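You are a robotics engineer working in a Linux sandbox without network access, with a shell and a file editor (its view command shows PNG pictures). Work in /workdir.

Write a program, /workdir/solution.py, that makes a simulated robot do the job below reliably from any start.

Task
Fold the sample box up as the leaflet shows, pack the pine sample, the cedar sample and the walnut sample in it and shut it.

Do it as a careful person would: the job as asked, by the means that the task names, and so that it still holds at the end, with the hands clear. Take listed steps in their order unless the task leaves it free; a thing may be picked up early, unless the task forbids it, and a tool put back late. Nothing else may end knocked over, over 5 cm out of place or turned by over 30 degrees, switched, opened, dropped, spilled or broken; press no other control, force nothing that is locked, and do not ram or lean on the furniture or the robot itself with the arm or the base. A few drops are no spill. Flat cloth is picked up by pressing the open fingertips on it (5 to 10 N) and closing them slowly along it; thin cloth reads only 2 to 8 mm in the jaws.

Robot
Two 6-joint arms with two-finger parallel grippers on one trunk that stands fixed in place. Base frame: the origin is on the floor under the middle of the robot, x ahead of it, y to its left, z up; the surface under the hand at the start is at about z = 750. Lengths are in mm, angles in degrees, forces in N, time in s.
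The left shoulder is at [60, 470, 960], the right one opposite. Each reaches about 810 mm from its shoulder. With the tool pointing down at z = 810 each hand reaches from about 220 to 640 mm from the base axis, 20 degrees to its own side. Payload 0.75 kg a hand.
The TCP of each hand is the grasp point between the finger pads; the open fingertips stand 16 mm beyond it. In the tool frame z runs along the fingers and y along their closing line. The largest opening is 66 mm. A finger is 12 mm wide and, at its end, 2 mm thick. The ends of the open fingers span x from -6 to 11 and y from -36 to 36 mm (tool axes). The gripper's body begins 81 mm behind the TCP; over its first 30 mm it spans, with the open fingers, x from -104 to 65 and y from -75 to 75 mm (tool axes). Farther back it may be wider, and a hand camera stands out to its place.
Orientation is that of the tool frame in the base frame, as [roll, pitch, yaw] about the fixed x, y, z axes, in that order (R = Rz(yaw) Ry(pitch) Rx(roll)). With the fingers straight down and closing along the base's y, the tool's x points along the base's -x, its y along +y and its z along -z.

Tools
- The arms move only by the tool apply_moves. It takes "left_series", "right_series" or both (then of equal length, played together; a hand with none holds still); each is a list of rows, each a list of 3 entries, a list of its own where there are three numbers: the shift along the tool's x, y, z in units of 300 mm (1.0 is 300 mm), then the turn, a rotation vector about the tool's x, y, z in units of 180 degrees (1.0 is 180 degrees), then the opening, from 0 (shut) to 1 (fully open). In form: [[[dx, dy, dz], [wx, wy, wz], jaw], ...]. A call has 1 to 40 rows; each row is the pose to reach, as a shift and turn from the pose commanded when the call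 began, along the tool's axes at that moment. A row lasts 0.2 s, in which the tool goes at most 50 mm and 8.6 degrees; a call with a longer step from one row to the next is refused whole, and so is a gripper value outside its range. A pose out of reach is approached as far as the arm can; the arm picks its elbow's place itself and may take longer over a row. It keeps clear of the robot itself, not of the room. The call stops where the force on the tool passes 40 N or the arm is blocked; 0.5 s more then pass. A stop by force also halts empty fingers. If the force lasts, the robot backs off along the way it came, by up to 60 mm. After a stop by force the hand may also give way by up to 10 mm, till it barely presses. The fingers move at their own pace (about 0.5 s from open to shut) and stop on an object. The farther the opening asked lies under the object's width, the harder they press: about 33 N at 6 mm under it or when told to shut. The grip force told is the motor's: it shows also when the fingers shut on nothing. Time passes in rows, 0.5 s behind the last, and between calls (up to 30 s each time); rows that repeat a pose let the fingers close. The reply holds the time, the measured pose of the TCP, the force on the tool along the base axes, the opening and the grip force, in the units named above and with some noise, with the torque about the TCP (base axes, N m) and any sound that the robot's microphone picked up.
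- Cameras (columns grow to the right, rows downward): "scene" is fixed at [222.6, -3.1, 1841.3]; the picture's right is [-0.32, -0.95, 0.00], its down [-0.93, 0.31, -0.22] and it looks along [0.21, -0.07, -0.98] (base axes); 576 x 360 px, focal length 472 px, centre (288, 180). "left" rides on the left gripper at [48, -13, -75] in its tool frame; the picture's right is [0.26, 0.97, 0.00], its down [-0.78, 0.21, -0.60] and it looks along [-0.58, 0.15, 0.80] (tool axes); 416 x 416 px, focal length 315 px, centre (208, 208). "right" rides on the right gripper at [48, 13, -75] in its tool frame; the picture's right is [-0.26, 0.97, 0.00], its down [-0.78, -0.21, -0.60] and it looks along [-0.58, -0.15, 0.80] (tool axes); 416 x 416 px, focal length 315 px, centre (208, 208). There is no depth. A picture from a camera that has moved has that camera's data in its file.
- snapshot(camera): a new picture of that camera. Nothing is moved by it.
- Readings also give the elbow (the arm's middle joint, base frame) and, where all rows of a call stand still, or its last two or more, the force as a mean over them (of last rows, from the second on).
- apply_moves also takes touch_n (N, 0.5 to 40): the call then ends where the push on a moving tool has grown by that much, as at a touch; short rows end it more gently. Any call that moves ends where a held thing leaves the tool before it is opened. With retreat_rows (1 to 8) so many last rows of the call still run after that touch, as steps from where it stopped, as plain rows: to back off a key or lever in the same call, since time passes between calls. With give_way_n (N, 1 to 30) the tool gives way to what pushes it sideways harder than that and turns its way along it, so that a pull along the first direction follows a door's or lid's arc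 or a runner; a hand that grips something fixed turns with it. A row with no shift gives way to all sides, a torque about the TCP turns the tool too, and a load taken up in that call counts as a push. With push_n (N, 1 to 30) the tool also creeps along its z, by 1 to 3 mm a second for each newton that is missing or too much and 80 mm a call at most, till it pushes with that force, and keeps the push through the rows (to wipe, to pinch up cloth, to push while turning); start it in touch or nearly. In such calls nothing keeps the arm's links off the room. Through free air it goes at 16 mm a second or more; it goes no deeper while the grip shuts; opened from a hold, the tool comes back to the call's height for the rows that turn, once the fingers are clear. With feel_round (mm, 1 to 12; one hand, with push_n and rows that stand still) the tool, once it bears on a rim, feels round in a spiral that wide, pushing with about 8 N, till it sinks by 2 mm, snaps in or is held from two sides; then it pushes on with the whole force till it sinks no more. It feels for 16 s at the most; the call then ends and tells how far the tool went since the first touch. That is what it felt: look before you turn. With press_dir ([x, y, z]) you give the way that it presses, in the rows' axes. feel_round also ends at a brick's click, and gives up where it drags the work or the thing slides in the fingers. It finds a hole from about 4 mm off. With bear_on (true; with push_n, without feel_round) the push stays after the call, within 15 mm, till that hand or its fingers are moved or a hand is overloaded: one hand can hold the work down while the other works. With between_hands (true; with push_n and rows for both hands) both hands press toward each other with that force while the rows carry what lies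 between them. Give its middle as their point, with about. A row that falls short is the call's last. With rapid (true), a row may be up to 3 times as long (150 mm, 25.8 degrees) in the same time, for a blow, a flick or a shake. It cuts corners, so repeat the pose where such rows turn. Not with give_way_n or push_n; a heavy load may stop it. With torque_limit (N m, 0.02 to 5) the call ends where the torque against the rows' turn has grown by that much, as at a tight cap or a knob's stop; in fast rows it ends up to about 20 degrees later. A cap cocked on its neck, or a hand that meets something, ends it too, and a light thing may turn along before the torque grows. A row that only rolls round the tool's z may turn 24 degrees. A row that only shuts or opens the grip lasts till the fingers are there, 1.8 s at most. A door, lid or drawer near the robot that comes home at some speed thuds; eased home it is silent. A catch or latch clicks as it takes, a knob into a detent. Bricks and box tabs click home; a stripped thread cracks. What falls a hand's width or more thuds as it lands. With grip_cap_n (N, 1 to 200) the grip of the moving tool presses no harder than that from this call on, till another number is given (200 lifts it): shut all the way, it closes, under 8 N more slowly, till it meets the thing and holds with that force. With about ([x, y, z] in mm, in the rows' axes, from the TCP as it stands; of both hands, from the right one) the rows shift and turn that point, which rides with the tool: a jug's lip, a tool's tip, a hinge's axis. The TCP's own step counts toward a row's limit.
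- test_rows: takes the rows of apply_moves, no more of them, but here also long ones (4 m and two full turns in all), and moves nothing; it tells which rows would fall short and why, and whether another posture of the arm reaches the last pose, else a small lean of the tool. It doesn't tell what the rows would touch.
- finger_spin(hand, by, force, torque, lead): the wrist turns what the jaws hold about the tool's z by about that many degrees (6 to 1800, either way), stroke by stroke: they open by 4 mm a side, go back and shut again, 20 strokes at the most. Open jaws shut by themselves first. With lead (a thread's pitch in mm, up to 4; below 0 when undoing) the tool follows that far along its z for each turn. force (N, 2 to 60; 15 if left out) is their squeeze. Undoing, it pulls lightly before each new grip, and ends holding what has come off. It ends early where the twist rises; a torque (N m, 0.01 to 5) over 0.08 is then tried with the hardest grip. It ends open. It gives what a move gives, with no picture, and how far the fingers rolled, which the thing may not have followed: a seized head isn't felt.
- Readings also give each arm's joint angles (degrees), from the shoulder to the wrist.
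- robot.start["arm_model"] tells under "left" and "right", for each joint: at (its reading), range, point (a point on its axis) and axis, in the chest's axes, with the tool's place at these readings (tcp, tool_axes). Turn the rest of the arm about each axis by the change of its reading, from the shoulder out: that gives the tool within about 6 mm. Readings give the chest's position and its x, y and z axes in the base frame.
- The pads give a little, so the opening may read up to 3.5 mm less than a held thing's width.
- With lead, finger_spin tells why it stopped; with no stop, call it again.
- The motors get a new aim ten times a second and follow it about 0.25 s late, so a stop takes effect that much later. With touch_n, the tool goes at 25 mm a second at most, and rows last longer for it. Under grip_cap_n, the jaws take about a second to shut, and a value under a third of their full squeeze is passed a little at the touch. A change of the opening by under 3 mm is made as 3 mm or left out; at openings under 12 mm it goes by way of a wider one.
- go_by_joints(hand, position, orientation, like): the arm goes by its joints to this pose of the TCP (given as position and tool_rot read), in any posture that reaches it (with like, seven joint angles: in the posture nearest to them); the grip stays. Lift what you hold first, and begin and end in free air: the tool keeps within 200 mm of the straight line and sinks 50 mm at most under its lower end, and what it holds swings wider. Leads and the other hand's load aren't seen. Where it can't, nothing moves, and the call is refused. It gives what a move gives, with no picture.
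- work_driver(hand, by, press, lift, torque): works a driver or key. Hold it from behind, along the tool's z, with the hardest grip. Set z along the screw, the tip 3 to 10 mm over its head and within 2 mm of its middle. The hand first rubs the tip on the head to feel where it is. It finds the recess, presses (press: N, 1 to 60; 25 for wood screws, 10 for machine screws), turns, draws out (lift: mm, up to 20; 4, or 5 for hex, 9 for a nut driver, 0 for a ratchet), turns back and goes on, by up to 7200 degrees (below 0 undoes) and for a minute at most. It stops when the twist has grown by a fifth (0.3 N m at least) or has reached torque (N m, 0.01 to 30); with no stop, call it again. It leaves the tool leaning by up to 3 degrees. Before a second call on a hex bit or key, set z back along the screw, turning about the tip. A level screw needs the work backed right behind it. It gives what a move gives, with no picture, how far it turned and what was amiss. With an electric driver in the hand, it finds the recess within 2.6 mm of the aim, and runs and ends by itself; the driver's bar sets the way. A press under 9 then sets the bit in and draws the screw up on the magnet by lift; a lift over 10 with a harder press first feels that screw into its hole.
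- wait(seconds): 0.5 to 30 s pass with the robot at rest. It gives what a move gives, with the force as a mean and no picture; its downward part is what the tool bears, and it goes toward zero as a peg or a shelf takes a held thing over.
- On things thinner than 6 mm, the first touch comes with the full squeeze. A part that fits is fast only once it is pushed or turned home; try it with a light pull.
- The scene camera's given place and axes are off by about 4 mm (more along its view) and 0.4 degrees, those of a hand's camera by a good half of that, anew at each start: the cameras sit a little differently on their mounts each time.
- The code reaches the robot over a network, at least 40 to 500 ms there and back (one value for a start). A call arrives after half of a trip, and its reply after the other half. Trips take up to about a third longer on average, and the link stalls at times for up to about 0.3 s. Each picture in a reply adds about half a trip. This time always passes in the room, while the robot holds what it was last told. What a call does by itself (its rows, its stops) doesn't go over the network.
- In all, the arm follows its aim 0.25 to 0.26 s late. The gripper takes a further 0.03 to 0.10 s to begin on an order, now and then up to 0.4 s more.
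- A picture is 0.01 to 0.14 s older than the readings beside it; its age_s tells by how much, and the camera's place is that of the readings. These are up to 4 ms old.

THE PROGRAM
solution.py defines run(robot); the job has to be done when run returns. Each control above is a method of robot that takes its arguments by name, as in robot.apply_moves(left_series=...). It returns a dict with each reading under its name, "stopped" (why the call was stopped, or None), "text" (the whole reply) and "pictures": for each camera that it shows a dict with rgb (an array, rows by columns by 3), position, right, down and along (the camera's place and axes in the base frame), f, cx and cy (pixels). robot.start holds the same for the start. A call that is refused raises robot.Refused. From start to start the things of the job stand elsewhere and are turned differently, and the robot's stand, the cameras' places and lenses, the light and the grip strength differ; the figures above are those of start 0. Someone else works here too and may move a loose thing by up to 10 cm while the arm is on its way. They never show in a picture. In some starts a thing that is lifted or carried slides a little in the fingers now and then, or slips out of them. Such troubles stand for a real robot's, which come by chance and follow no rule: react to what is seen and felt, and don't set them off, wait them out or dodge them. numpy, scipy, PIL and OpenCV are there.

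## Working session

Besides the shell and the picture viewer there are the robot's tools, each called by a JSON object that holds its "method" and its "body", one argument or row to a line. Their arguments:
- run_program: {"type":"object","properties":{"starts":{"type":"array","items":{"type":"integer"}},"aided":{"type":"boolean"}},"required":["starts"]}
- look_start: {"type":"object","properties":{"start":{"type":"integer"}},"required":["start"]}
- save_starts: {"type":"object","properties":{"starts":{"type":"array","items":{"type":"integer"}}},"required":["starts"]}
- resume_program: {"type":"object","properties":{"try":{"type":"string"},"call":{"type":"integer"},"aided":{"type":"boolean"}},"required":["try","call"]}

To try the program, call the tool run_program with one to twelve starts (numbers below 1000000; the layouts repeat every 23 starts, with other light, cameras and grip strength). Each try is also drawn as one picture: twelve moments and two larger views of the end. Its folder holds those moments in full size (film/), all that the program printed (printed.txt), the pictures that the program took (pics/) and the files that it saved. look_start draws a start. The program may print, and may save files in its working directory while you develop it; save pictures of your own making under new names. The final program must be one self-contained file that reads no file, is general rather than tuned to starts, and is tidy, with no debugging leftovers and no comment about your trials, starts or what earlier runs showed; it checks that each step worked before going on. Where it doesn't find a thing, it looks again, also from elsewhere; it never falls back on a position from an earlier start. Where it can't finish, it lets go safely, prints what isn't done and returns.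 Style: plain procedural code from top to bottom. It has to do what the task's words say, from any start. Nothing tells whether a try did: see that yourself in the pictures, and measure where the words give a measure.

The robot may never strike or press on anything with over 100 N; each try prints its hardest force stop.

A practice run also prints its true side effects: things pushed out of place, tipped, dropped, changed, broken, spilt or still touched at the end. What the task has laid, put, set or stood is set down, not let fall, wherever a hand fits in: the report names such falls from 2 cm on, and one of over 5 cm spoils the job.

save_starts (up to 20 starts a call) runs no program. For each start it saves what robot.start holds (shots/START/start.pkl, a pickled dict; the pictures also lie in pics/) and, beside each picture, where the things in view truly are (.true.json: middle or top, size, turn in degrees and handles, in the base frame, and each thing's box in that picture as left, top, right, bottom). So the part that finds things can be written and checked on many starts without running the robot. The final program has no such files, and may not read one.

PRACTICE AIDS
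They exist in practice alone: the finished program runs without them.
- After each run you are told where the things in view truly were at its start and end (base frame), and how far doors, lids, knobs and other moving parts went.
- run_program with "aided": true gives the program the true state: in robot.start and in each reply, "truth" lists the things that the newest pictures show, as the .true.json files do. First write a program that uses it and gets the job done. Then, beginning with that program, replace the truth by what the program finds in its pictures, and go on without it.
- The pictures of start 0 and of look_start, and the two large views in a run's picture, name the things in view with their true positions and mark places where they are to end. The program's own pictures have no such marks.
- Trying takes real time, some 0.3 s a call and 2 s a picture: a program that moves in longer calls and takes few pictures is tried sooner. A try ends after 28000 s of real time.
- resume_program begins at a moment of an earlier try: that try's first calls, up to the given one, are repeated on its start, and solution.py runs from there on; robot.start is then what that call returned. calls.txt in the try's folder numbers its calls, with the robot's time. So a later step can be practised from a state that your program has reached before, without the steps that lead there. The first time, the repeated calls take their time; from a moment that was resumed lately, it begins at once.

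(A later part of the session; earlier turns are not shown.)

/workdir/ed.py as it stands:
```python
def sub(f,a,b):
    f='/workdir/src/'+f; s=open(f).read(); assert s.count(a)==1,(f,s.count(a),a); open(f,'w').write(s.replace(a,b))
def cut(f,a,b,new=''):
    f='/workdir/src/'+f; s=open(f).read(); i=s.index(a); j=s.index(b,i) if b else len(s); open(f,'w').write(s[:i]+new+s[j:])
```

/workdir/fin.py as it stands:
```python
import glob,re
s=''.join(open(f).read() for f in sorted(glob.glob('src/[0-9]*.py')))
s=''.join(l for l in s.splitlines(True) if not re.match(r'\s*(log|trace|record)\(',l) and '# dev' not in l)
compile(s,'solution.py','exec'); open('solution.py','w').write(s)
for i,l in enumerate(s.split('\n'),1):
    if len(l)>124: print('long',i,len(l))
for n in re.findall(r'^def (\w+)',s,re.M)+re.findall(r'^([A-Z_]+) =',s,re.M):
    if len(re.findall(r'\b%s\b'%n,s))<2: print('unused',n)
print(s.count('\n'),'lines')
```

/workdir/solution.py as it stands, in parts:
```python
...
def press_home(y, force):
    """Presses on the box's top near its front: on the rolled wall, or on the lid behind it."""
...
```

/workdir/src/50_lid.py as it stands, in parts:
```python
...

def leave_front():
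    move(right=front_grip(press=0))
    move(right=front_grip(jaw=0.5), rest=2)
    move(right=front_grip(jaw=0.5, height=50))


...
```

{"method": "resume_program", "body": {
  "try": "128_start572",
  "call": 176,
  "aided": true
}}

```text
start 572: the program ran to its end; ended at 723 s after 213 calls; force stops 0; side effects: none; picture: runs/131_start572/film.png
truly, at the start (base frame, mm): sample box middle [392.0, 28.0, 751.0], turned 5.0 degrees; pine sample middle [394.0, -252.0, 763.0], turned -98.0 degrees; sample box inside top [391.0, 30.0, 753.0], turned 5.0 degrees; cedar sample middle [494.0, -246.0, 763.0], turned -91.0 degrees; walnut sample middle [588.0, -267.0, 763.0], turned -116.0 degrees; sample box left side middle [280.0, 18.0, 751.0], turned to 0.0 degrees (shut 90.0, open 0.0); sample box back wall middle [381.0, 145.0, 751.0], turned to -0.0 degrees (shut 90.0, open 0.0); sample box left back ear middle [269.0, 134.0, 751.0], turned to 0.0 degrees (shut 90.0, open 0.0); sample box right side middle [503.0, 39.0, 751.0], turned to 0.0 degrees (shut 90.0, open 0.0); sample box front wall middle [402.0, -88.0, 751.0], turned to -0.0 degrees (shut 90.0, open 0.0); sample box right back ear middle [492.0, 155.0, 751.0], turned to 0.0 degrees (shut 90.0, open 0.0); sample box left front ear middle [291.0, -99.0, 751.0], turned to -0.0 degrees (shut 90.0, open 0.0); sample box wall top middle [405.0, -117.0, 751.0], turned to -0.0 degrees (shut 90.0, open 0.0); sample box lid middle [371.0, 257.0, 751.0], turned to 0.0 degrees (shut 90.0, open 0.0); sample box left lid wing middle [269.0, 251.0, 751.0], turned to 0.0 degrees (shut 90.0, open 0.0); sample box right front ear middle [514.0, -78.0, 751.0], turned to -0.0 degrees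 (shut 90.0, open 0.0)
truly, at the end (base frame, mm): sample box middle [405.0, 41.0, 751.0], turned -1.0 degrees; pine sample middle [394.0, -252.0, 763.0], turned -98.0 degrees; sample box inside top [405.0, 42.0, 753.0], turned -1.0 degrees; cedar sample middle [494.0, -246.0, 763.0], turned -91.0 degrees; walnut sample middle [588.0, -267.0, 763.0], turned -116.0 degrees; sample box wall top middle [404.0, -48.0, 803.0], turned to 89.4 degrees (shut 90.0, open 0.0); sample box front wall middle [404.0, -51.0, 777.0], turned to 89.4 degrees (shut 90.0, open 0.0); sample box inner wall middle [404.0, -44.0, 777.0], turned to 89.7 degrees (shut 90.0, open 0.0); sample box lid flap middle [410.0, 346.0, 845.0], turned to 57.7 degrees (shut 90.0, open 0.0); sample box left lid wing middle [326.0, 260.0, 811.0], turned to 87.3 degrees (shut 90.0, open 0.0); sample box right side middle [492.0, 40.0, 777.0], turned to 89.2 degrees (shut 90.0, open 0.0); sample box left side middle [319.0, 42.0, 777.0], turned to 89.2 degrees (shut 90.0, open 0.0); sample box lid middle [409.0, 263.0, 791.0], turned to 14.9 degrees (shut 90.0, open 0.0); sample box right lid wing middle [491.0, 257.0, 811.0], turned to 87.4 degrees (shut 90.0, open 0.0); sample box right back ear middle [465.0, 127.0, 777.0], turned to 92.3 degrees (shut 90.0, open 0.0); sample box left back ear middle [348.0, 128.0, 777.0], turned to 93.7 degrees (shut 90.0, open 0.0)
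truly, parts that move: sample box left side turns from 90 (shut) to 0 (open) degrees: 0 at the start, 0 to 89.2 on the way, 89.2 at the end; sample box back wall turns from 90 (shut) to 0 (open) degrees: -0 at the start, -0.5 to 90.6 on the way, 7.6 at the end; sample box left back ear turns from 90 (shut) to 0 (open) degrees: 0 at the start, 0 to 94.5 on the way, 93.7 at the end; sample box right side turns from 90 (shut) to 0 (open) degrees: 0 at the start, 0 to 89.3 on the way, 89.2 at the end; sample box front wall turns from 90 (shut) to 0 (open) degrees: -0 at the start, -0 to 90.8 on the way, 89.4 at the end; sample box right back ear turns from 90 (shut) to 0 (open) degrees: 0 at the start, 0 to 93.1 on the way, 92.3 at the end; sample box left front ear turns from 90 (shut) to 0 (open) degrees: -0 at the start, -0 to 96.1 on the way, 89.6 at the end; sample box wall top turns from 90 (shut) to 0 (open) degrees: -0 at the start, -0 to 89.5 on the way, 89.4 at the end
[-3. 77.  5.] [ 1  0 19] 90.3 63.4 116.3 box [ 7.5 -3.1  0.9] c 0
207 bear r [ -1. -89.   5.] [ 5  7 -1] w8.6 l [-3. 77.  5.] [ 1  0 20] 90.3 63.8 115.9 box [ 7.5 -3.1  0.9] c 0
216 press r [  0. -89.  18.] [-8 -7  4] w8.6 l [-63. -84.  64.] [-2 11  2] 90.4 62.6 117.0 box [ 8.5 -3.1  0.9] c 0
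220 press r [  1. -89.  19.] [-7 -7  4] w8.6 l [-64. -84.  58.] [-3  6 13] 90.3 63.2 116.5 box [ 8.5 -3.1  0.9] c 0
222 bear r [  0. -89.  18.] [1 2 1] w8.8 l [-65. -83.  56.] [ 3 -5 21] 90.5 75.9 104.4 box [ 8.5 -3.1  0.9] c 0
224 press r [  0. -90.   7.] [ 2  5 11] w8.8 l [-64. -83.  55.] [ 4 -6 22] 90.5 84.4 96.1 box [ 9.5 -3.1  0.9] c 2
226 bear r [  0. -90.   7.] [-6 -6  0] w8.8 l [-64. -83.  55.] [ 3 -6 22] 90.5 85.4 95.1 box [ 9.5 -4.1  0.9] c 2
229 press r [  1. -91.   9.] [ -9 -10   1] w8.8 l [ -1. 132.  96.] [-8  4  2] 89.5 85.4 95.1 box [10.5 -4.1 -0.1] c 2
233 lock_ r [  1. -94.  85.] [10 12 -4] w63.0 l [ -1. 133. 171.] [ 0  0 -5] 89.5 83.9 95.3 box [11.5 -3.1  0.9] c 2
[415.5  81.9   2.3] {'far side': np.float64(87.92459661557074), 'near side': np.float64(86.07303393093355), 'far front ear': np.float64(106.38533737629233), 'near front ear': np.float64(81.33895876329942), 'far back ear': np.float64(90.60732701031222), 'near back ear': np.float64(92.3294180234867), 'front wall': np.float64(80.49417611086803), 'inner wall': np.float64(76.33365754486425), 'back wall': 0.0, 'lid': 0.0, 'flap': 0.0, 'far wing': 0.0, 'near wing': 0.0}
[414.6  81.3   2.4]
243 press r [ -2. -85.  66.] [-1 -1  2] w0.0 l [-50. 302. 372.] [ 0 -1 -3] 89.5 83.9 95.3 box [ 6.4 -4.3  0.6] c 2
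249 press r [ -1. -85.  55.] [2 4 9] w0.0 l [-50. 302. 373.] [ 1 -1 -3] 90.2 83.9 95.3 box [ 6.4 -4.3  0.6] c 2
251 bear r [ -1. -85.  55.] [ 9 12 24] w0.0 l [-50. 302. 373.] [ 1 -1 -2] 89.5 87.7 92.4 box [ 6.4 -4.3  0.6] c 2
257 end r [   7. -202.  270.] [-5 -3 -4] w65.7 l [-49. 301. 368.] [2 0 2] 89.4 89.2 90.0 box [ 6.7 -3.7  0.7] c 2
372 bear r [ -2. -84.  55.] [ 5  7 18] w0.0 l [  0. 210. 243.] [-7  5 -2] 90.0 84.1 95.0 box [ 7.8 -0.9 -0.4] c 2
379 press r [ -1. -85.  67.] [1 2 4] w0.0 l [-53. 296. 372.] [ 1 -1 -4] 89.4 86.5 92.7 box [ 6.7 -3.9 -0.1] c 2
381 press r [ -2. -85.  55.] [ 0  4 11] w0.0 l [-53. 296. 372.] [ 1 -1 -4] 90.5 86.5 92.7 box [ 6.7 -3.9 -0.1] c 2
383 bear r [ -2. -85.  55.] [ 8  9 26] w0.0 l [-53. 296. 373.] [ 1 -1 -3] 89.5 89.4 91.1 box [ 6.7 -3.9 -0.1] c 2
389 end r [   8. -202.  270.] [ 0  0 -4] w65.9 l [-51. 299. 368.] [-4  1 -1] 89.4 89.4 89.7 box [ 6.2 -4.2  0.1] c 2
```

```bash
cd /workdir && python3 - <<'E'
from ed import *
sub('50_lid.py','''    leave_front()
    press_home(-84, 21)
''','''    leave_front()
''')
E
python3 fin.py && rm -rf bak/src132 && cp -r src bak/src132 && cp solution.py bak/solution132.py && diff bak/solution128.py solution.py; awk 'length>120' solution.py | wc -l
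```

```text
unused run
1743 lines
21c21
<                         fixed=[], views=[], wall_clear=False)
---
>                         fixed=[], views=[], wall_clear=False, pressed_at=0)
1159c1159
<     """Rolls the front wall over, draws the tabs into their slots with a light pinch, and presses them home."""
---
>     """Rolls the front wall over, and slides a light pinch down on it till the tabs click into their slots."""
1174d1173
<     let_off('left', 75)
1175a1175
>     let_off('left', 75)
1177d1176
<     press_home(-84, 21)
1205a1205
>     state.pressed_at = tip_now(hands['right'])[2]
1207a1208
>     state.pressed_at = tip_now(hands['right'])[2]
1309d1309
<     press_home(-84, 21)
1661a1662,1669
>     look()
>     seat_front()
> 
> 
> def seat_front():
>     """Presses the rolled wall down so that its tabs sit deep; the finger has to stay on top of it."""
>     state.pressed_at = 0
>     work('pressing the front wall home', lambda: state.pressed_at > 45, lambda: press_home(-85, 28), None)
1680a1689
>     seat_front()
0
```

{"method": "run_program", "body": {
  "starts": [567,568,569,570,571,573,574,575,576,577,578,595]
}}

```text
start 567: the program ran to its end; ended at 897 s after 427 calls; force stops 0; side effects: none; picture: runs/132_start567/film.png
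truly, at the start (base frame, mm): sample box middle [405.0, 35.0, 751.0], turned 1.0 degrees; pine sample middle [362.0, -260.0, 763.0], turned -61.0 degrees; sample box inside top [405.0, 36.0, 753.0], turned 1.0 degrees; cedar sample middle [508.0, -316.0, 763.0], turned -121.0 degrees; walnut sample middle [589.0, -198.0, 763.0], turned -86.0 degrees; sample box left side middle [293.0, 32.0, 751.0], turned to 0.0 degrees (shut 90.0, open 0.0); sample box left back ear middle [290.0, 149.0, 751.0], turned to 0.0 degrees (shut 90.0, open 0.0); sample box left front ear middle [296.0, -86.0, 751.0], turned to -0.0 degrees (shut 90.0, open 0.0); sample box back wall middle [402.0, 152.0, 751.0], turned to -0.0 degrees (shut 90.0, open 0.0); sample box front wall middle [408.0, -82.0, 751.0], turned to -0.0 degrees (shut 90.0, open 0.0); sample box wall top middle [409.0, -111.0, 751.0], turned to -0.0 degrees (shut 90.0, open 0.0); sample box inner wall middle [409.0, -140.0, 751.0], turned to 0.0 degrees (shut 90.0, open 0.0); sample box left lid wing middle [297.0, 265.0, 751.0], turned to 0.0 degrees (shut 90.0, open 0.0); sample box right side middle [517.0, 38.0, 751.0], turned to 0.0 degrees (shut 90.0, open 0.0); sample box lid middle [399.0, 264.0, 751.0], turned to 0.0 degrees (shut 90.0, open 0.0); sample box right back ear middle [514.0, 154.0, 751.0], turned to 0.0 degrees (shut 90.0, open 0.0)
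truly, at the end (base frame, mm): sample box wall top middle [396.0, -48.0, 802.0], turned to 91.0 degrees (shut 90.0, open 0.0); sample box lid flap middle [396.0, -40.0, 783.0], turned to 86.4 degrees (shut 90.0, open 0.0); sample box front wall middle [396.0, -52.0, 777.0], turned to 89.5 degrees (shut 90.0, open 0.0); sample box inner wall middle [396.0, -45.0, 777.0], turned to 89.5 degrees (shut 90.0, open 0.0); sample box lid middle [396.0, 47.0, 803.0], turned to 91.9 degrees (shut 90.0, open 0.0); sample box right lid wing middle [479.0, 43.0, 784.0], turned to 88.2 degrees (shut 90.0, open 0.0); sample box left lid wing middle [314.0, 44.0, 784.0], turned to 88.0 degrees (shut 90.0, open 0.0); sample box right side middle [482.0, 40.0, 777.0], turned to 90.6 degrees (shut 90.0, open 0.0); sample box left side middle [310.0, 41.0, 777.0], turned to 89.9 degrees (shut 90.0, open 0.0); sample box back wall middle [397.0, 133.0, 777.0], turned to 87.4 degrees (shut 90.0, open 0.0); leaflet middle [754.0, -60.0, 883.0], turned -88.0 degrees
truly, parts that move: sample box left side turns from 90 (shut) to 0 (open) degrees: 0 at the start, 0 to 160.7 on the way, 89.9 at the end; sample box left back ear turns from 90 (shut) to 0 (open) degrees: 0 at the start, -77.8 to 159.4 on the way, 89.5 at the end; sample box left front ear turns from 90 (shut) to 0 (open) degrees: -0 at the start, -77.9 to 152.1 on the way, 89.6 at the end; sample box back wall turns from 90 (shut) to 0 (open) degrees: -0 at the start, -0.5 to 90.6 on the way, 87.4 at the end; sample box front wall turns from 90 (shut) to 0 (open) degrees: -0 at the start, -0.1 to 90.8 on the way, 89.5 at the end; sample box wall top turns from 90 (shut) to 0 (open) degrees: -0 at the start, -0 to 92 on the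 way, 91 at the end; sample box inner wall turns from 90 (shut) to 0 (open) degrees: 0 at the start, 0 to 112.4 on the way, 89.5 at the end; sample box left lid wing turns from 90 (shut) to 0 (open) degrees: 0 at the start, -0.5 to 149.7 on the way, 88 at the end
The box is folded, packed and shut.

start 568: the program ran to its end; ended at 828 s after 446 calls; force stops 0; side effects: none; picture: runs/132_start568/film.png
truly, at the start (base frame, mm): sample box middle [441.0, 10.0, 751.0], turned -11.0 degrees; pine sample middle [329.0, -266.0, 763.0], turned -115.0 degrees; sample box inside top [442.0, 12.0, 753.0], turned -11.0 degrees; cedar sample middle [418.0, -266.0, 763.0], turned -74.0 degrees; walnut sample middle [557.0, -261.0, 763.0], turned -75.0 degrees; sample box left side middle [331.0, 31.0, 751.0], turned to 0.0 degrees (shut 90.0, open 0.0); sample box left front ear middle [309.0, -84.0, 751.0], turned to 0.0 degrees (shut 90.0, open 0.0); sample box left back ear middle [354.0, 146.0, 752.0], turned to 0.0 degrees (shut 90.0, open 0.0); sample box inner wall middle [408.0, -161.0, 752.0], turned to 0.0 degrees (shut 90.0, open 0.0); sample box front wall middle [419.0, -105.0, 751.0], turned to 0.0 degrees (shut 90.0, open 0.0); sample box back wall middle [464.0, 125.0, 751.0], turned to -0.0 degrees (shut 90.0, open 0.0); sample box wall top middle [413.0, -134.0, 752.0], turned to 0.0 degrees (shut 90.0, open 0.0); sample box left lid wing middle [386.0, 258.0, 751.0], turned to 0.0 degrees (shut 90.0, open 0.0); sample box right front ear middle [529.0, -127.0, 751.0], turned to 0.0 degrees (shut 90.0, open 0.0); sample box right side middle [552.0, -12.0, 751.0], turned to 0.0 degrees (shut 90.0, open 0.0); sample box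 lid middle [485.0, 235.0, 751.0], turned to 0.0 degrees (shut 90.0, open 0.0)
truly, at the end (base frame, mm): sample box wall top middle [400.0, -45.0, 802.0], turned to 91.3 degrees (shut 90.0, open 0.0); sample box front wall middle [400.0, -48.0, 777.0], turned to 89.5 degrees (shut 90.0, open 0.0); sample box lid flap middle [400.0, -37.0, 782.0], turned to 86.1 degrees (shut 90.0, open 0.0); sample box inner wall middle [400.0, -42.0, 777.0], turned to 89.1 degrees (shut 90.0, open 0.0); sample box lid middle [400.0, 51.0, 803.0], turned to 92.4 degrees (shut 90.0, open 0.0); sample box right lid wing middle [482.0, 47.0, 783.0], turned to 87.9 degrees (shut 90.0, open 0.0); sample box right side middle [486.0, 44.0, 777.0], turned to 89.8 degrees (shut 90.0, open 0.0); sample box left lid wing middle [317.0, 47.0, 783.0], turned to 87.9 degrees (shut 90.0, open 0.0); sample box left side middle [313.0, 43.0, 777.0], turned to 89.7 degrees (shut 90.0, open 0.0); sample box back wall middle [400.0, 136.0, 777.0], turned to 87.5 degrees (shut 90.0, open 0.0)
truly, parts that move: sample box left side turns from 90 (shut) to 0 (open) degrees: 0 at the start, 0 to 161 on the way, 89.7 at the end; sample box left front ear turns from 90 (shut) to 0 (open) degrees: 0 at the start, -78.7 to 150.4 on the way, 89.6 at the end; sample box left back ear turns from 90 (shut) to 0 (open) degrees: 0 at the start, -78.7 to 159.1 on the way, 89.4 at the end; sample box inner wall turns from 90 (shut) to 0 (open) degrees: 0 at the start, 0 to 114.2 on the way, 89.1 at the end; sample box front wall turns from 90 (shut) to 0 (open) degrees: 0 at the start, -0.1 to 90.9 on the way, 89.5 at the end; sample box back wall turns from 90 (shut) to 0 (open) degrees: -0 at the start,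 -2.1 to 90.6 on the way, 87.5 at the end; sample box wall top turns from 90 (shut) to 0 (open) degrees: 0 at the start, 0 to 93.1 on the way, 91.3 at the end; sample box left lid wing turns from 90 (shut) to 0 (open) degrees: 0 at the start, 0 to 150 on the way, 87.9 at the end
The box is folded, packed and shut.

start 569: the program ran to its end; ended at 953 s after 523 calls; force stops 1, the hardest at 40 N; side effects: none; picture: runs/132_start569/film.png
truly, at the start (base frame, mm): sample box middle [470.0, 45.0, 751.0], turned -9.0 degrees; pine sample middle [400.0, -302.0, 763.0], turned -76.0 degrees; sample box inside top [470.0, 47.0, 753.0], turned -9.0 degrees; cedar sample middle [474.0, -278.0, 763.0], turned -87.0 degrees; walnut sample middle [539.0, -311.0, 763.0], turned -81.0 degrees; sample box left side middle [359.0, 63.0, 751.0], turned to 0.0 degrees (shut 90.0, open 0.0); sample box left back ear middle [378.0, 178.0, 751.0], turned to 0.0 degrees (shut 90.0, open 0.0); sample box left front ear middle [341.0, -53.0, 751.0], turned to -0.0 degrees (shut 90.0, open 0.0); sample box back wall middle [489.0, 161.0, 751.0], turned to -0.0 degrees (shut 90.0, open 0.0); sample box front wall middle [451.0, -71.0, 751.0], turned to -0.0 degrees (shut 90.0, open 0.0); sample box wall top middle [447.0, -99.0, 751.0], turned to -0.0 degrees (shut 90.0, open 0.0); sample box inner wall middle [442.0, -127.0, 751.0], turned to 0.0 degrees (shut 90.0, open 0.0); sample box left lid wing middle [407.0, 291.0, 751.0], turned to 0.0 degrees (shut 90.0, open 0.0); sample box right side middle [581.0, 27.0, 751.0], turned to 0.0 degrees (shut 90.0, open 0.0); sample box lid middle [507.0, 271.0, 751.0], turned to 0.0 degrees (shut 90.0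, open 0.0); sample box right back ear middle [599.0, 142.0, 751.0], turned to 0.0 degrees (shut 90.0, open 0.0)
truly, at the end (base frame, mm): sample box wall top middle [396.0, -47.0, 803.0], turned to 90.0 degrees (shut 90.0, open 0.0); sample box lid flap middle [396.0, -40.0, 784.0], turned to 86.5 degrees (shut 90.0, open 0.0); sample box front wall middle [396.0, -51.0, 777.0], turned to 89.5 degrees (shut 90.0, open 0.0); sample box inner wall middle [396.0, -44.0, 777.0], turned to 90.5 degrees (shut 90.0, open 0.0); sample box lid middle [395.0, 48.0, 804.0], turned to 91.8 degrees (shut 90.0, open 0.0); sample box right lid wing middle [477.0, 45.0, 784.0], turned to 88.1 degrees (shut 90.0, open 0.0); sample box right side middle [481.0, 42.0, 777.0], turned to 90.7 degrees (shut 90.0, open 0.0); sample box left lid wing middle [312.0, 44.0, 784.0], turned to 88.2 degrees (shut 90.0, open 0.0); sample box left side middle [309.0, 40.0, 777.0], turned to 90.7 degrees (shut 90.0, open 0.0); sample box back wall middle [394.0, 134.0, 777.0], turned to 87.4 degrees (shut 90.0, open 0.0); leaflet middle [760.0, 6.0, 883.0], turned -85.0 degrees
truly, parts that move: sample box left side turns from 90 (shut) to 0 (open) degrees: 0 at the start, 0 to 160.4 on the way, 90.7 at the end; sample box left back ear turns from 90 (shut) to 0 (open) degrees: 0 at the start, -76.8 to 155.7 on the way, 89.5 at the end; sample box left front ear turns from 90 (shut) to 0 (open) degrees: -0 at the start, -76.9 to 149.4 on the way, 89.6 at the end; sample box back wall turns from 90 (shut) to 0 (open) degrees: -0 at the start, -1 to 90.6 on the way, 87.4 at the end; sample box front wall turns from 90 (shut) to 0 (open) degrees: -0 at the start, -0.1 to 90.6 on the way, 89.5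 at the end; sample box wall top turns from 90 (shut) to 0 (open) degrees: -0 at the start, -0 to 97.1 on the way, 90 at the end; sample box inner wall turns from 90 (shut) to 0 (open) degrees: 0 at the start, 0 to 114.6 on the way, 90.5 at the end; sample box left lid wing turns from 90 (shut) to 0 (open) degrees: 0 at the start, 0 to 150.4 on the way, 88.2 at the end
locking the front wall: a move was stopped: stopped in row 2 (left hand): the force on the tool passed its limit at 40 N (the readings are from after the stop); the commanded pose is now the measured one
packing the walnut sample: a move was stopped: stopped in row 1 (right hand): the held thing left the tool; the commanded pose is now the measured one
The box is folded, packed and shut.

start 570: the program ran to its end; ended at 940 s after 482 calls; force stops 0; side effects: none; picture: runs/132_start570/film.png
truly, at the start (base frame, mm): sample box middle [420.0, 11.0, 751.0], turned -22.0 degrees; pine sample middle [316.0, -256.0, 763.0], turned -90.0 degrees; sample box inside top [420.0, 13.0, 753.0], turned -22.0 degrees; cedar sample middle [536.0, -317.0, 763.0], turned -87.0 degrees; walnut sample middle [613.0, -306.0, 763.0], turned -107.0 degrees; sample box inner wall middle [354.0, -151.0, 751.0], turned to 0.0 degrees (shut 90.0, open 0.0); sample box right front ear middle [480.0, -140.0, 751.0], turned to -0.0 degrees (shut 90.0, open 0.0); sample box wall top middle [365.0, -124.0, 751.0], turned to -0.0 degrees (shut 90.0, open 0.0); sample box left side middle [315.0, 53.0, 751.0], turned to 0.0 degrees (shut 90.0, open 0.0); sample box front wall middle [376.0, -98.0, 751.0], turned to -0.0 degrees (shut 90.0, open 0.0); sample box left front ear middle [272.0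, -56.0, 751.0], turned to -0.0 degrees (shut 90.0, open 0.0); sample box left back ear middle [359.0, 161.0, 751.0], turned to 0.0 degrees (shut 90.0, open 0.0); sample box back wall middle [463.0, 120.0, 751.0], turned to -0.0 degrees (shut 90.0, open 0.0); sample box right side middle [524.0, -31.0, 751.0], turned to 0.0 degrees (shut 90.0, open 0.0); sample box left lid wing middle [412.0, 265.0, 751.0], turned to 0.0 degrees (shut 90.0, open 0.0); sample box right back ear middle [567.0, 78.0, 751.0], turned to 0.0 degrees (shut 90.0, open 0.0)
truly, at the end (base frame, mm): sample box middle [438.0, 92.0, 752.0], turned -6.0 degrees; pine sample middle [316.0, -256.0, 763.0], turned -90.0 degrees; sample box inside top [438.0, 94.0, 753.0], turned -6.0 degrees; cedar sample middle [536.0, -317.0, 763.0], turned -87.0 degrees; walnut sample middle [613.0, -306.0, 763.0], turned -107.0 degrees; sample box inner wall middle [428.0, -12.0, 812.0], turned to 80.4 degrees (shut 90.0, open 0.0); sample box wall top middle [426.0, -32.0, 795.0], turned to 13.5 degrees (shut 90.0, open 0.0); sample box front wall middle [428.0, -15.0, 772.0], turned to 51.9 degrees (shut 90.0, open 0.0); sample box right front ear middle [486.0, -1.0, 776.0], turned to 90.6 degrees (shut 90.0, open 0.0); sample box left front ear middle [373.0, 9.0, 777.0], turned to 88.8 degrees (shut 90.0, open 0.0); sample box left back ear middle [390.0, 185.0, 777.0], turned to 91.0 degrees (shut 90.0, open 0.0); sample box lid middle [461.0, 320.0, 751.0], turned to 0.0 degrees (shut 90.0, open 0.0); sample box right back ear middle [504.0, 172.0, 776.0], turned to 94.5 degrees (shut 90.0, open 0.0); sample box left lid wing middle [360.0, 334.0, 752.0], turned to 1.4 degrees (shut 90.0, open 0.0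); sample box back wall middle [450.0, 209.0, 752.0], turned to -0.0 degrees (shut 90.0, open 0.0); sample box right lid wing middle [563.0, 313.0, 752.0], turned to 0.3 degrees (shut 90.0, open 0.0)
truly, parts that move: sample box inner wall turns from 90 (shut) to 0 (open) degrees: 0 at the start, 0 to 134.4 on the way, 80.4 at the end; sample box right front ear turns from 90 (shut) to 0 (open) degrees: -0 at the start, -78.1 to 162.9 on the way, 90.6 at the end; sample box wall top turns from 90 (shut) to 0 (open) degrees: -0 at the start, -0 to 38.2 on the way, 13.5 at the end; sample box left side turns from 90 (shut) to 0 (open) degrees: 0 at the start, 0 to 161.3 on the way, 90.8 at the end; sample box front wall turns from 90 (shut) to 0 (open) degrees: -0 at the start, -0.1 to 90.7 on the way, 51.9 at the end; sample box left front ear turns from 90 (shut) to 0 (open) degrees: -0 at the start, -78.9 to 150.2 on the way, 88.8 at the end; sample box left back ear turns from 90 (shut) to 0 (open) degrees: 0 at the start, -78.9 to 160.7 on the way, 91 at the end; sample box back wall turns from 90 (shut) to 0 (open) degrees: -0 at the start, -1.4 to 6.2 on the way, -0 at the end
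Stopped, as locking the front wall did not work. Not done: folding the tray, folding the lid, packing the samples, shutting the box.

start 571: the program ran to its end; ended at 848 s after 460 calls; force stops 0; side effects: none; picture: runs/132_start571/film.png
truly, at the start (base frame, mm): sample box middle [396.0, 12.0, 751.0], turned 15.0 degrees; pine sample middle [372.0, -276.0, 763.0], turned -93.0 degrees; sample box inside top [395.0, 14.0, 753.0], turned 15.0 degrees; cedar sample middle [440.0, -309.0, 763.0], turned -89.0 degrees; walnut sample middle [577.0, -273.0, 763.0], turned -76.0 degrees; sample box left side middle [287.0, -17.0, 751.0], turned to 0.0 degrees (shut 90.0, open 0.0); sample box left back ear middle [258.0, 96.0, 751.0], turned to 0.0 degrees (shut 90.0, open 0.0); sample box left front ear middle [317.0, -130.0, 751.0], turned to -0.0 degrees (shut 90.0, open 0.0); sample box back wall middle [366.0, 125.0, 751.0], turned to -0.0 degrees (shut 90.0, open 0.0); sample box front wall middle [426.0, -101.0, 751.0], turned to -0.0 degrees (shut 90.0, open 0.0); sample box inner wall middle [440.0, -157.0, 751.0], turned to -0.0 degrees (shut 90.0, open 0.0); sample box wall top middle [433.0, -129.0, 751.0], turned to -0.0 degrees (shut 90.0, open 0.0); sample box left lid wing middle [238.0, 211.0, 751.0], turned to 0.0 degrees (shut 90.0, open 0.0); sample box right side middle [504.0, 41.0, 751.0], turned to 0.0 degrees (shut 90.0, open 0.0); sample box lid middle [337.0, 234.0, 751.0], turned to -0.0 degrees (shut 90.0, open 0.0); sample box right back ear middle [474.0, 153.0, 751.0], turned to 0.0 degrees (shut 90.0, open 0.0)
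truly, at the end (base frame, mm): sample box wall top middle [393.0, -44.0, 802.0], turned to 90.6 degrees (shut 90.0, open 0.0); sample box lid flap middle [393.0, -36.0, 783.0], turned to 86.6 degrees (shut 90.0, open 0.0); sample box front wall middle [393.0, -47.0, 777.0], turned to 89.5 degrees (shut 90.0, open 0.0); sample box inner wall middle [393.0, -41.0, 777.0], turned to 89.5 degrees (shut 90.0, open 0.0); sample box lid middle [392.0, 52.0, 803.0], turned to 92.1 degrees (shut 90.0, open 0.0); sample box left lid wing middle [309.0, 47.0, 783.0], turned to 87.8 degrees (shut 90.0, open 0.0); sample box right side middle [479.0, 46.0, 777.0], turned to 89.3 degrees (shut 90.0, open 0.0); sample box left side middle [305.0, 43.0, 777.0], turned to 89.3 degrees (shut 90.0, open 0.0); sample box back wall middle [390.0, 137.0, 777.0], turned to 87.5 degrees (shut 90.0, open 0.0)
truly, parts that move: sample box left side turns from 90 (shut) to 0 (open) degrees: 0 at the start, 0 to 160.6 on the way, 89.3 at the end; sample box left back ear turns from 90 (shut) to 0 (open) degrees: 0 at the start, -77.4 to 155.8 on the way, 89.4 at the end; sample box left front ear turns from 90 (shut) to 0 (open) degrees: -0 at the start, -77.5 to 148.7 on the way, 89.6 at the end; sample box back wall turns from 90 (shut) to 0 (open) degrees: -0 at the start, -0.9 to 90.6 on the way, 87.5 at the end; sample box front wall turns from 90 (shut) to 0 (open) degrees: -0 at the start, -0.1 to 90.7 on the way, 89.5 at the end; sample box inner wall turns from 90 (shut) to 0 (open) degrees: -0 at the start, -0 to 112.4 on the way, 89.5 at the end; sample box wall top turns from 90 (shut) to 0 (open) degrees: -0 at the start, -0 to 90.7 on the way, 90.6 at the end; sample box left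 lid wing turns from 90 (shut) to 0 (open) degrees: 0 at the start, 0 to 149.3 on the way, 87.8 at the end
locking the front wall: the left hand fell short of a pose
backing off: the left hand fell short of a pose
The box is folded, packed and shut.

start 573: the program ran to its end; ended at 362 s after 167 calls; force stops 0; side effects: none; picture: runs/132_start573/film.png
truly, at the start (base frame, mm): sample box middle [468.0, 25.0, 751.0], turned 8.0 degrees; pine sample middle [333.0, -211.0, 763.0], turned -111.0 degrees; sample box inside top [467.0, 27.0, 753.0], turned 8.0 degrees; cedar sample middle [478.0, -281.0, 763.0], turned -123.0 degrees; walnut sample middle [597.0, -328.0, 763.0], turned -74.0 degrees; sample box left side middle [357.0, 10.0, 751.0], turned to 0.0 degrees (shut 90.0, open 0.0); sample box left back ear middle [341.0, 126.0, 751.0], turned to 0.0 degrees (shut 90.0, open 0.0); sample box inner wall middle [491.0, -148.0, 751.0], turned to 0.0 degrees (shut 90.0, open 0.0); sample box left front ear middle [373.0, -106.0, 751.0], turned to -0.0 degrees (shut 90.0, open 0.0); sample box wall top middle [488.0, -120.0, 751.0], turned to -0.0 degrees (shut 90.0, open 0.0); sample box back wall middle [452.0, 141.0, 751.0], turned to -0.0 degrees (shut 90.0, open 0.0); sample box left lid wing middle [335.0, 242.0, 751.0], turned to 0.0 degrees (shut 90.0, open 0.0); sample box front wall middle [484.0, -91.0, 751.0], turned to -0.0 degrees (shut 90.0, open 0.0); sample box lid middle [437.0, 252.0, 751.0], turned to 0.0 degrees (shut 90.0, open 0.0); sample box right front ear middle [595.0, -76.0, 751.0], turned to -0.0 degrees (shut 90.0, open 0.0); sample box right side middle [579.0, 40.0, 751.0], turned to 0.0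 degrees (shut 90.0, open 0.0)
truly, at the end (base frame, mm): sample box middle [403.0, 83.0, 751.0], turned 0.0 degrees; pine sample middle [333.0, -211.0, 763.0], turned -111.0 degrees; sample box inside top [403.0, 85.0, 753.0], turned 0.0 degrees; cedar sample middle [478.0, -281.0, 763.0], turned -123.0 degrees; walnut sample middle [597.0, -328.0, 763.0], turned -74.0 degrees; sample box inner wall middle [404.0, -92.0, 752.0], turned to -0.1 degrees (shut 90.0, open 0.0); sample box wall top middle [404.0, -63.0, 752.0], turned to -0.1 degrees (shut 90.0, open 0.0); sample box right front ear middle [508.0, -26.0, 779.0], turned to -43.3 degrees (shut 90.0, open 0.0); sample box lid middle [402.0, 312.0, 751.0], turned to -0.0 degrees (shut 90.0, open 0.0); sample box front wall middle [404.0, -34.0, 752.0], turned to 0.4 degrees (shut 90.0, open 0.0); sample box right back ear middle [507.0, 192.0, 778.0], turned to -43.3 degrees (shut 90.0, open 0.0); sample box back wall middle [403.0, 200.0, 751.0], turned to 0.0 degrees (shut 90.0, open 0.0); sample box right lid wing middle [504.0, 316.0, 752.0], turned to 0.2 degrees (shut 90.0, open 0.0); sample box left lid wing middle [300.0, 315.0, 752.0], turned to 0.1 degrees (shut 90.0, open 0.0); sample box left front ear middle [292.0, -35.0, 755.0], turned to -0.0 degrees (shut 90.0, open 0.0); sample box lid flap middle [402.0, 420.0, 752.0], turned to 0.2 degrees (shut 90.0, open 0.0)
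truly, parts that move: sample box left side turns from 90 (shut) to 0 (open) degrees: 0 at the start, 0 to 8.6 on the way, 8.6 at the end; sample box left back ear turns from 90 (shut) to 0 (open) degrees: 0 at the start, 0 to 0.5 on the way, 0.4 at the end; sample box inner wall turns from 90 (shut) to 0 (open) degrees: 0 at the start, -0.1 to 0 on the way, -0.1 at the end; sample box left front ear turns from 90 (shut) to 0 (open) degrees: -0 at the start, -0 to -0 on the way, -0 at the end; sample box wall top turns from 90 (shut) to 0 (open) degrees: -0 at the start, -0.1 to -0 on the way, -0.1 at the end; sample box back wall turns from 90 (shut) to 0 (open) degrees: -0 at the start, -0 to 0.1 on the way, 0 at the end; sample box left lid wing turns from 90 (shut) to 0 (open) degrees: 0 at the start, 0 to 0.2 on the way, 0.1 at the end; sample box front wall turns from 90 (shut) to 0 (open) degrees: -0 at the start, -0 to 0.5 on the way, 0.4 at the end
Stopped, as raising the near side did not work. Not done: folding the tray, folding the lid, packing the samples, shutting the box.

start 574: the program ran to its end; ended at 977 s after 436 calls; force stops 0; side effects: none; picture: runs/132_start574/film.png
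truly, at the start (base frame, mm): sample box middle [415.0, 30.0, 751.0], turned -28.0 degrees; pine sample middle [391.0, -268.0, 763.0], turned -98.0 degrees; sample box inside top [416.0, 32.0, 753.0], turned -28.0 degrees; cedar sample middle [481.0, -254.0, 763.0], turned -55.0 degrees; walnut sample middle [583.0, -164.0, 763.0], turned -83.0 degrees; sample box left side middle [316.0, 83.0, 751.0], turned to 0.0 degrees (shut 90.0, open 0.0); sample box left back ear middle [371.0, 186.0, 751.0], turned to 0.0 degrees (shut 90.0, open 0.0); sample box back wall middle [470.0, 134.0, 751.0], turned to -0.0 degrees (shut 90.0, open 0.0); sample box left front ear middle [262.0, -21.0, 751.0], turned to -0.0 degrees (shut 90.0, open 0.0); sample box front wall middle [361.0, -74.0, 751.0], turned to -0.0 degrees (shut 90.0, open 0.0); sample box wall top middle [347.0, -99.0, 751.0], turned to -0.0 degrees (shut 90.0, open 0.0); sample box left lid wing middle [434.0, 284.0, 751.0], turned to 0.0 degrees (shut 90.0, open 0.0); sample box right side middle [515.0, -22.0, 751.0], turned to 0.0 degrees (shut 90.0, open 0.0); sample box inner wall middle [334.0, -124.0, 751.0], turned to 0.0 degrees (shut 90.0, open 0.0); sample box lid middle [523.0, 233.0, 751.0], turned to 0.0 degrees (shut 90.0, open 0.0); sample box right back ear middle [569.0, 81.0, 751.0], turned to 0.0 degrees (shut 90.0, open 0.0)
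truly, at the end (base frame, mm): sample box wall top middle [400.0, -44.0, 802.0], turned to 90.9 degrees (shut 90.0, open 0.0); sample box front wall middle [400.0, -47.0, 777.0], turned to 89.5 degrees (shut 90.0, open 0.0); sample box lid flap middle [400.0, -36.0, 782.0], turned to 86.0 degrees (shut 90.0, open 0.0); sample box inner wall middle [400.0, -40.0, 777.0], turned to 89.6 degrees (shut 90.0, open 0.0); sample box lid middle [400.0, 52.0, 803.0], turned to 92.4 degrees (shut 90.0, open 0.0); sample box right lid wing middle [482.0, 48.0, 783.0], turned to 88.8 degrees (shut 90.0, open 0.0); sample box left lid wing middle [317.0, 49.0, 783.0], turned to 88.4 degrees (shut 90.0, open 0.0); sample box right side middle [487.0, 44.0, 777.0], turned to 89.9 degrees (shut 90.0, open 0.0); sample box left side middle [313.0, 45.0, 777.0], turned to 89.9 degrees (shut 90.0, open 0.0); sample box back wall middle [400.0, 138.0, 777.0], turned to 87.5 degrees (shut 90.0, open 0.0)
truly, parts that move: sample box left side turns from 90 (shut) to 0 (open) degrees: 0 at the start, 0 to 160.8 on the way, 89.9 at the end; sample box left back ear turns from 90 (shut) to 0 (open) degrees: 0 at the start, -78.3 to 163.2 on the way, 89.5 at the end; sample box back wall turns from 90 (shut) to 0 (open) degrees: -0 at the start, -0.6 to 90.6 on the way, 87.5 at the end; sample box left front ear turns from 90 (shut) to 0 (open) degrees: -0 at the start, -78.3 to 151.4 on the way, 89.6 at the end; sample box front wall turns from 90 (shut) to 0 (open) degrees: -0 at the start, -0.1 to 90.8 on the way, 89.5 at the end; sample box wall top turns from 90 (shut) to 0 (open) degrees: -0 at the start, -0 to 96.8 on the way, 90.9 at the end; sample box left lid wing turns from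 90 (shut) to 0 (open) degrees: 0 at the start, 0 to 150.7 on the way, 88.4 at the end; sample box right side turns from 90 (shut) to 0 (open) degrees: 0 at the start, 0 to 161.2 on the way, 89.9 at the end
The box is folded, packed and shut.

start 575: the program ran to its end; ended at 890 s after 451 calls; force stops 0; side effects: none; picture: runs/132_start575/film.png
truly, at the start (base frame, mm): sample box middle [456.0, 33.0, 751.0], turned -10.0 degrees; pine sample middle [325.0, -287.0, 763.0], turned -91.0 degrees; sample box inside top [456.0, 35.0, 753.0], turned -10.0 degrees; cedar sample middle [509.0, -255.0, 763.0], turned -90.0 degrees; walnut sample middle [571.0, -343.0, 763.0], turned -80.0 degrees; sample box left side middle [346.0, 53.0, 751.0], turned to 0.0 degrees (shut 90.0, open 0.0); sample box left back ear middle [367.0, 168.0, 751.0], turned to 0.0 degrees (shut 90.0, open 0.0); sample box back wall middle [477.0, 148.0, 751.0], turned to -0.0 degrees (shut 90.0, open 0.0); sample box left front ear middle [325.0, -62.0, 751.0], turned to -0.0 degrees (shut 90.0, open 0.0); sample box front wall middle [435.0, -82.0, 751.0], turned to -0.0 degrees (shut 90.0, open 0.0); sample box left lid wing middle [398.0, 280.0, 751.0], turned to 0.0 degrees (shut 90.0, open 0.0); sample box wall top middle [430.0, -111.0, 751.0], turned to -0.0 degrees (shut 90.0, open 0.0); sample box inner wall middle [425.0, -139.0, 751.0], turned to 0.0 degrees (shut 90.0, open 0.0); sample box lid middle [497.0, 259.0, 751.0], turned to 0.0 degrees (shut 90.0, open 0.0); sample box right side middle [566.0, 13.0, 751.0], turned to 0.0 degrees (shut 90.0, open 0.0); sample box right back ear middle [587.0, 128.0, 751.0], turned to 0.0 degrees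 (shut 90.0, open 0.0)
truly, at the end (base frame, mm): sample box wall top middle [394.0, -47.0, 803.0], turned to 89.5 degrees (shut 90.0, open 0.0); sample box lid flap middle [394.0, -39.0, 785.0], turned to 87.2 degrees (shut 90.0, open 0.0); sample box front wall middle [394.0, -51.0, 777.0], turned to 89.5 degrees (shut 90.0, open 0.0); sample box lid middle [396.0, 48.0, 804.0], turned to 91.4 degrees (shut 90.0, open 0.0); sample box right lid wing middle [479.0, 43.0, 784.0], turned to 88.0 degrees (shut 90.0, open 0.0); sample box left lid wing middle [313.0, 47.0, 784.0], turned to 88.0 degrees (shut 90.0, open 0.0); sample box right side middle [482.0, 39.0, 777.0], turned to 89.9 degrees (shut 90.0, open 0.0); sample box left side middle [309.0, 43.0, 777.0], turned to 89.9 degrees (shut 90.0, open 0.0); sample box back wall middle [398.0, 134.0, 777.0], turned to 87.4 degrees (shut 90.0, open 0.0); leaflet middle [758.0, -10.0, 883.0], turned -83.0 degrees
truly, parts that move: sample box left side turns from 90 (shut) to 0 (open) degrees: 0 at the start, 0 to 160.8 on the way, 89.9 at the end; sample box left back ear turns from 90 (shut) to 0 (open) degrees: 0 at the start, -78.2 to 156.8 on the way, 89.4 at the end; sample box back wall turns from 90 (shut) to 0 (open) degrees: -0 at the start, -0.5 to 90.6 on the way, 87.4 at the end; sample box left front ear turns from 90 (shut) to 0 (open) degrees: -0 at the start, -78.2 to 153.7 on the way, 89.6 at the end; sample box front wall turns from 90 (shut) to 0 (open) degrees: -0 at the start, -0.1 to 90.7 on the way, 89.5 at the end; sample box left lid wing turns from 90 (shut) to 0 (open) degrees: 0 at the start, 0 to 150.5 on the way, 88 at the end; sample box wall top turns from 90 (shut) to 0 (open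) degrees: -0 at the start, -0 to 96.6 on the way, 89.5 at the end; sample box inner wall turns from 90 (shut) to 0 (open) degrees: 0 at the start, 0 to 110.3 on the way, 90.7 at the end
packing the pine sample: the pine sample is not where it should be
The box is folded, packed and shut.

start 576: the program ran to its end; ended at 838 s after 430 calls; force stops 0; side effects: none; picture: runs/132_start576/film.png
truly, at the start (base frame, mm): sample box middle [441.0, 37.0, 751.0], turned -10.0 degrees; pine sample middle [374.0, -253.0, 763.0], turned -72.0 degrees; sample box inside top [442.0, 39.0, 753.0], turned -10.0 degrees; cedar sample middle [467.0, -335.0, 763.0], turned -108.0 degrees; walnut sample middle [547.0, -300.0, 763.0], turned -84.0 degrees; sample box left side middle [331.0, 56.0, 751.0], turned to 0.0 degrees (shut 90.0, open 0.0); sample box left front ear middle [311.0, -60.0, 751.0], turned to -0.0 degrees (shut 90.0, open 0.0); sample box front wall middle [421.0, -79.0, 751.0], turned to -0.0 degrees (shut 90.0, open 0.0); sample box wall top middle [416.0, -107.0, 751.0], turned to -0.0 degrees (shut 90.0, open 0.0); sample box left back ear middle [351.0, 171.0, 751.0], turned to 0.0 degrees (shut 90.0, open 0.0); sample box inner wall middle [411.0, -135.0, 751.0], turned to 0.0 degrees (shut 90.0, open 0.0); sample box back wall middle [462.0, 153.0, 751.0], turned to -0.0 degrees (shut 90.0, open 0.0); sample box right side middle [552.0, 18.0, 751.0], turned to 0.0 degrees (shut 90.0, open 0.0); sample box right front ear middle [532.0, -98.0, 751.0], turned to -0.0 degrees (shut 90.0, open 0.0); sample box right back ear middle [572.0, 133.0, 751.0], turned to 0.0 degrees (shut 90.0, open 0.0); sample box left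 lid wing middle [381.0, 284.0, 751.0], turned to 0.0 degrees (shut 90.0, open 0.0)
truly, at the end (base frame, mm): sample box wall top middle [398.0, -54.0, 803.0], turned to 88.8 degrees (shut 90.0, open 0.0); sample box front wall middle [399.0, -57.0, 777.0], turned to 89.4 degrees (shut 90.0, open 0.0); sample box inner wall middle [398.0, -50.0, 778.0], turned to 90.4 degrees (shut 90.0, open 0.0); sample box lid flap middle [398.0, -45.0, 775.0], turned to 85.2 degrees (shut 90.0, open 0.0); sample box lid middle [397.0, 42.0, 799.0], turned to 94.5 degrees (shut 90.0, open 0.0); sample box right side middle [483.0, 36.0, 777.0], turned to 90.0 degrees (shut 90.0, open 0.0); sample box right lid wing middle [479.0, 41.0, 779.0], turned to 88.6 degrees (shut 90.0, open 0.0); sample box left side middle [310.0, 33.0, 777.0], turned to 90.0 degrees (shut 90.0, open 0.0); sample box left lid wing middle [314.0, 38.0, 779.0], turned to 88.1 degrees (shut 90.0, open 0.0); sample box back wall middle [395.0, 127.0, 777.0], turned to 87.6 degrees (shut 90.0, open 0.0); leaflet middle [734.0, -6.0, 883.0], turned -88.0 degrees
truly, parts that move: sample box left side turns from 90 (shut) to 0 (open) degrees: 0 at the start, 0 to 161 on the way, 90 at the end; sample box left front ear turns from 90 (shut) to 0 (open) degrees: -0 at the start, -78.7 to 154.6 on the way, 89.6 at the end; sample box front wall turns from 90 (shut) to 0 (open) degrees: -0 at the start, -0.2 to 90.9 on the way, 89.4 at the end; sample box wall top turns from 90 (shut) to 0 (open) degrees: -0 at the start, -0 to 96.1 on the way, 88.8 at the end; sample box left back ear turns from 90 (shut) to 0 (open) degrees: 0 at the start, -78.7 to 154.9 on the way, 89.5 at the end; sample box inner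 wall turns from 90 (shut) to 0 (open) degrees: 0 at the start, 0 to 114.2 on the way, 90.4 at the end; sample box back wall turns from 90 (shut) to 0 (open) degrees: -0 at the start, -0.5 to 90.6 on the way, 87.6 at the end; sample box right side turns from 90 (shut) to 0 (open) degrees: 0 at the start, 0 to 160.8 on the way, 90 at the end
The box is folded, packed and shut.

start 577: the program ran to its end; ended at 974 s after 437 calls; force stops 0; side effects: none; picture: runs/132_start577/film.png
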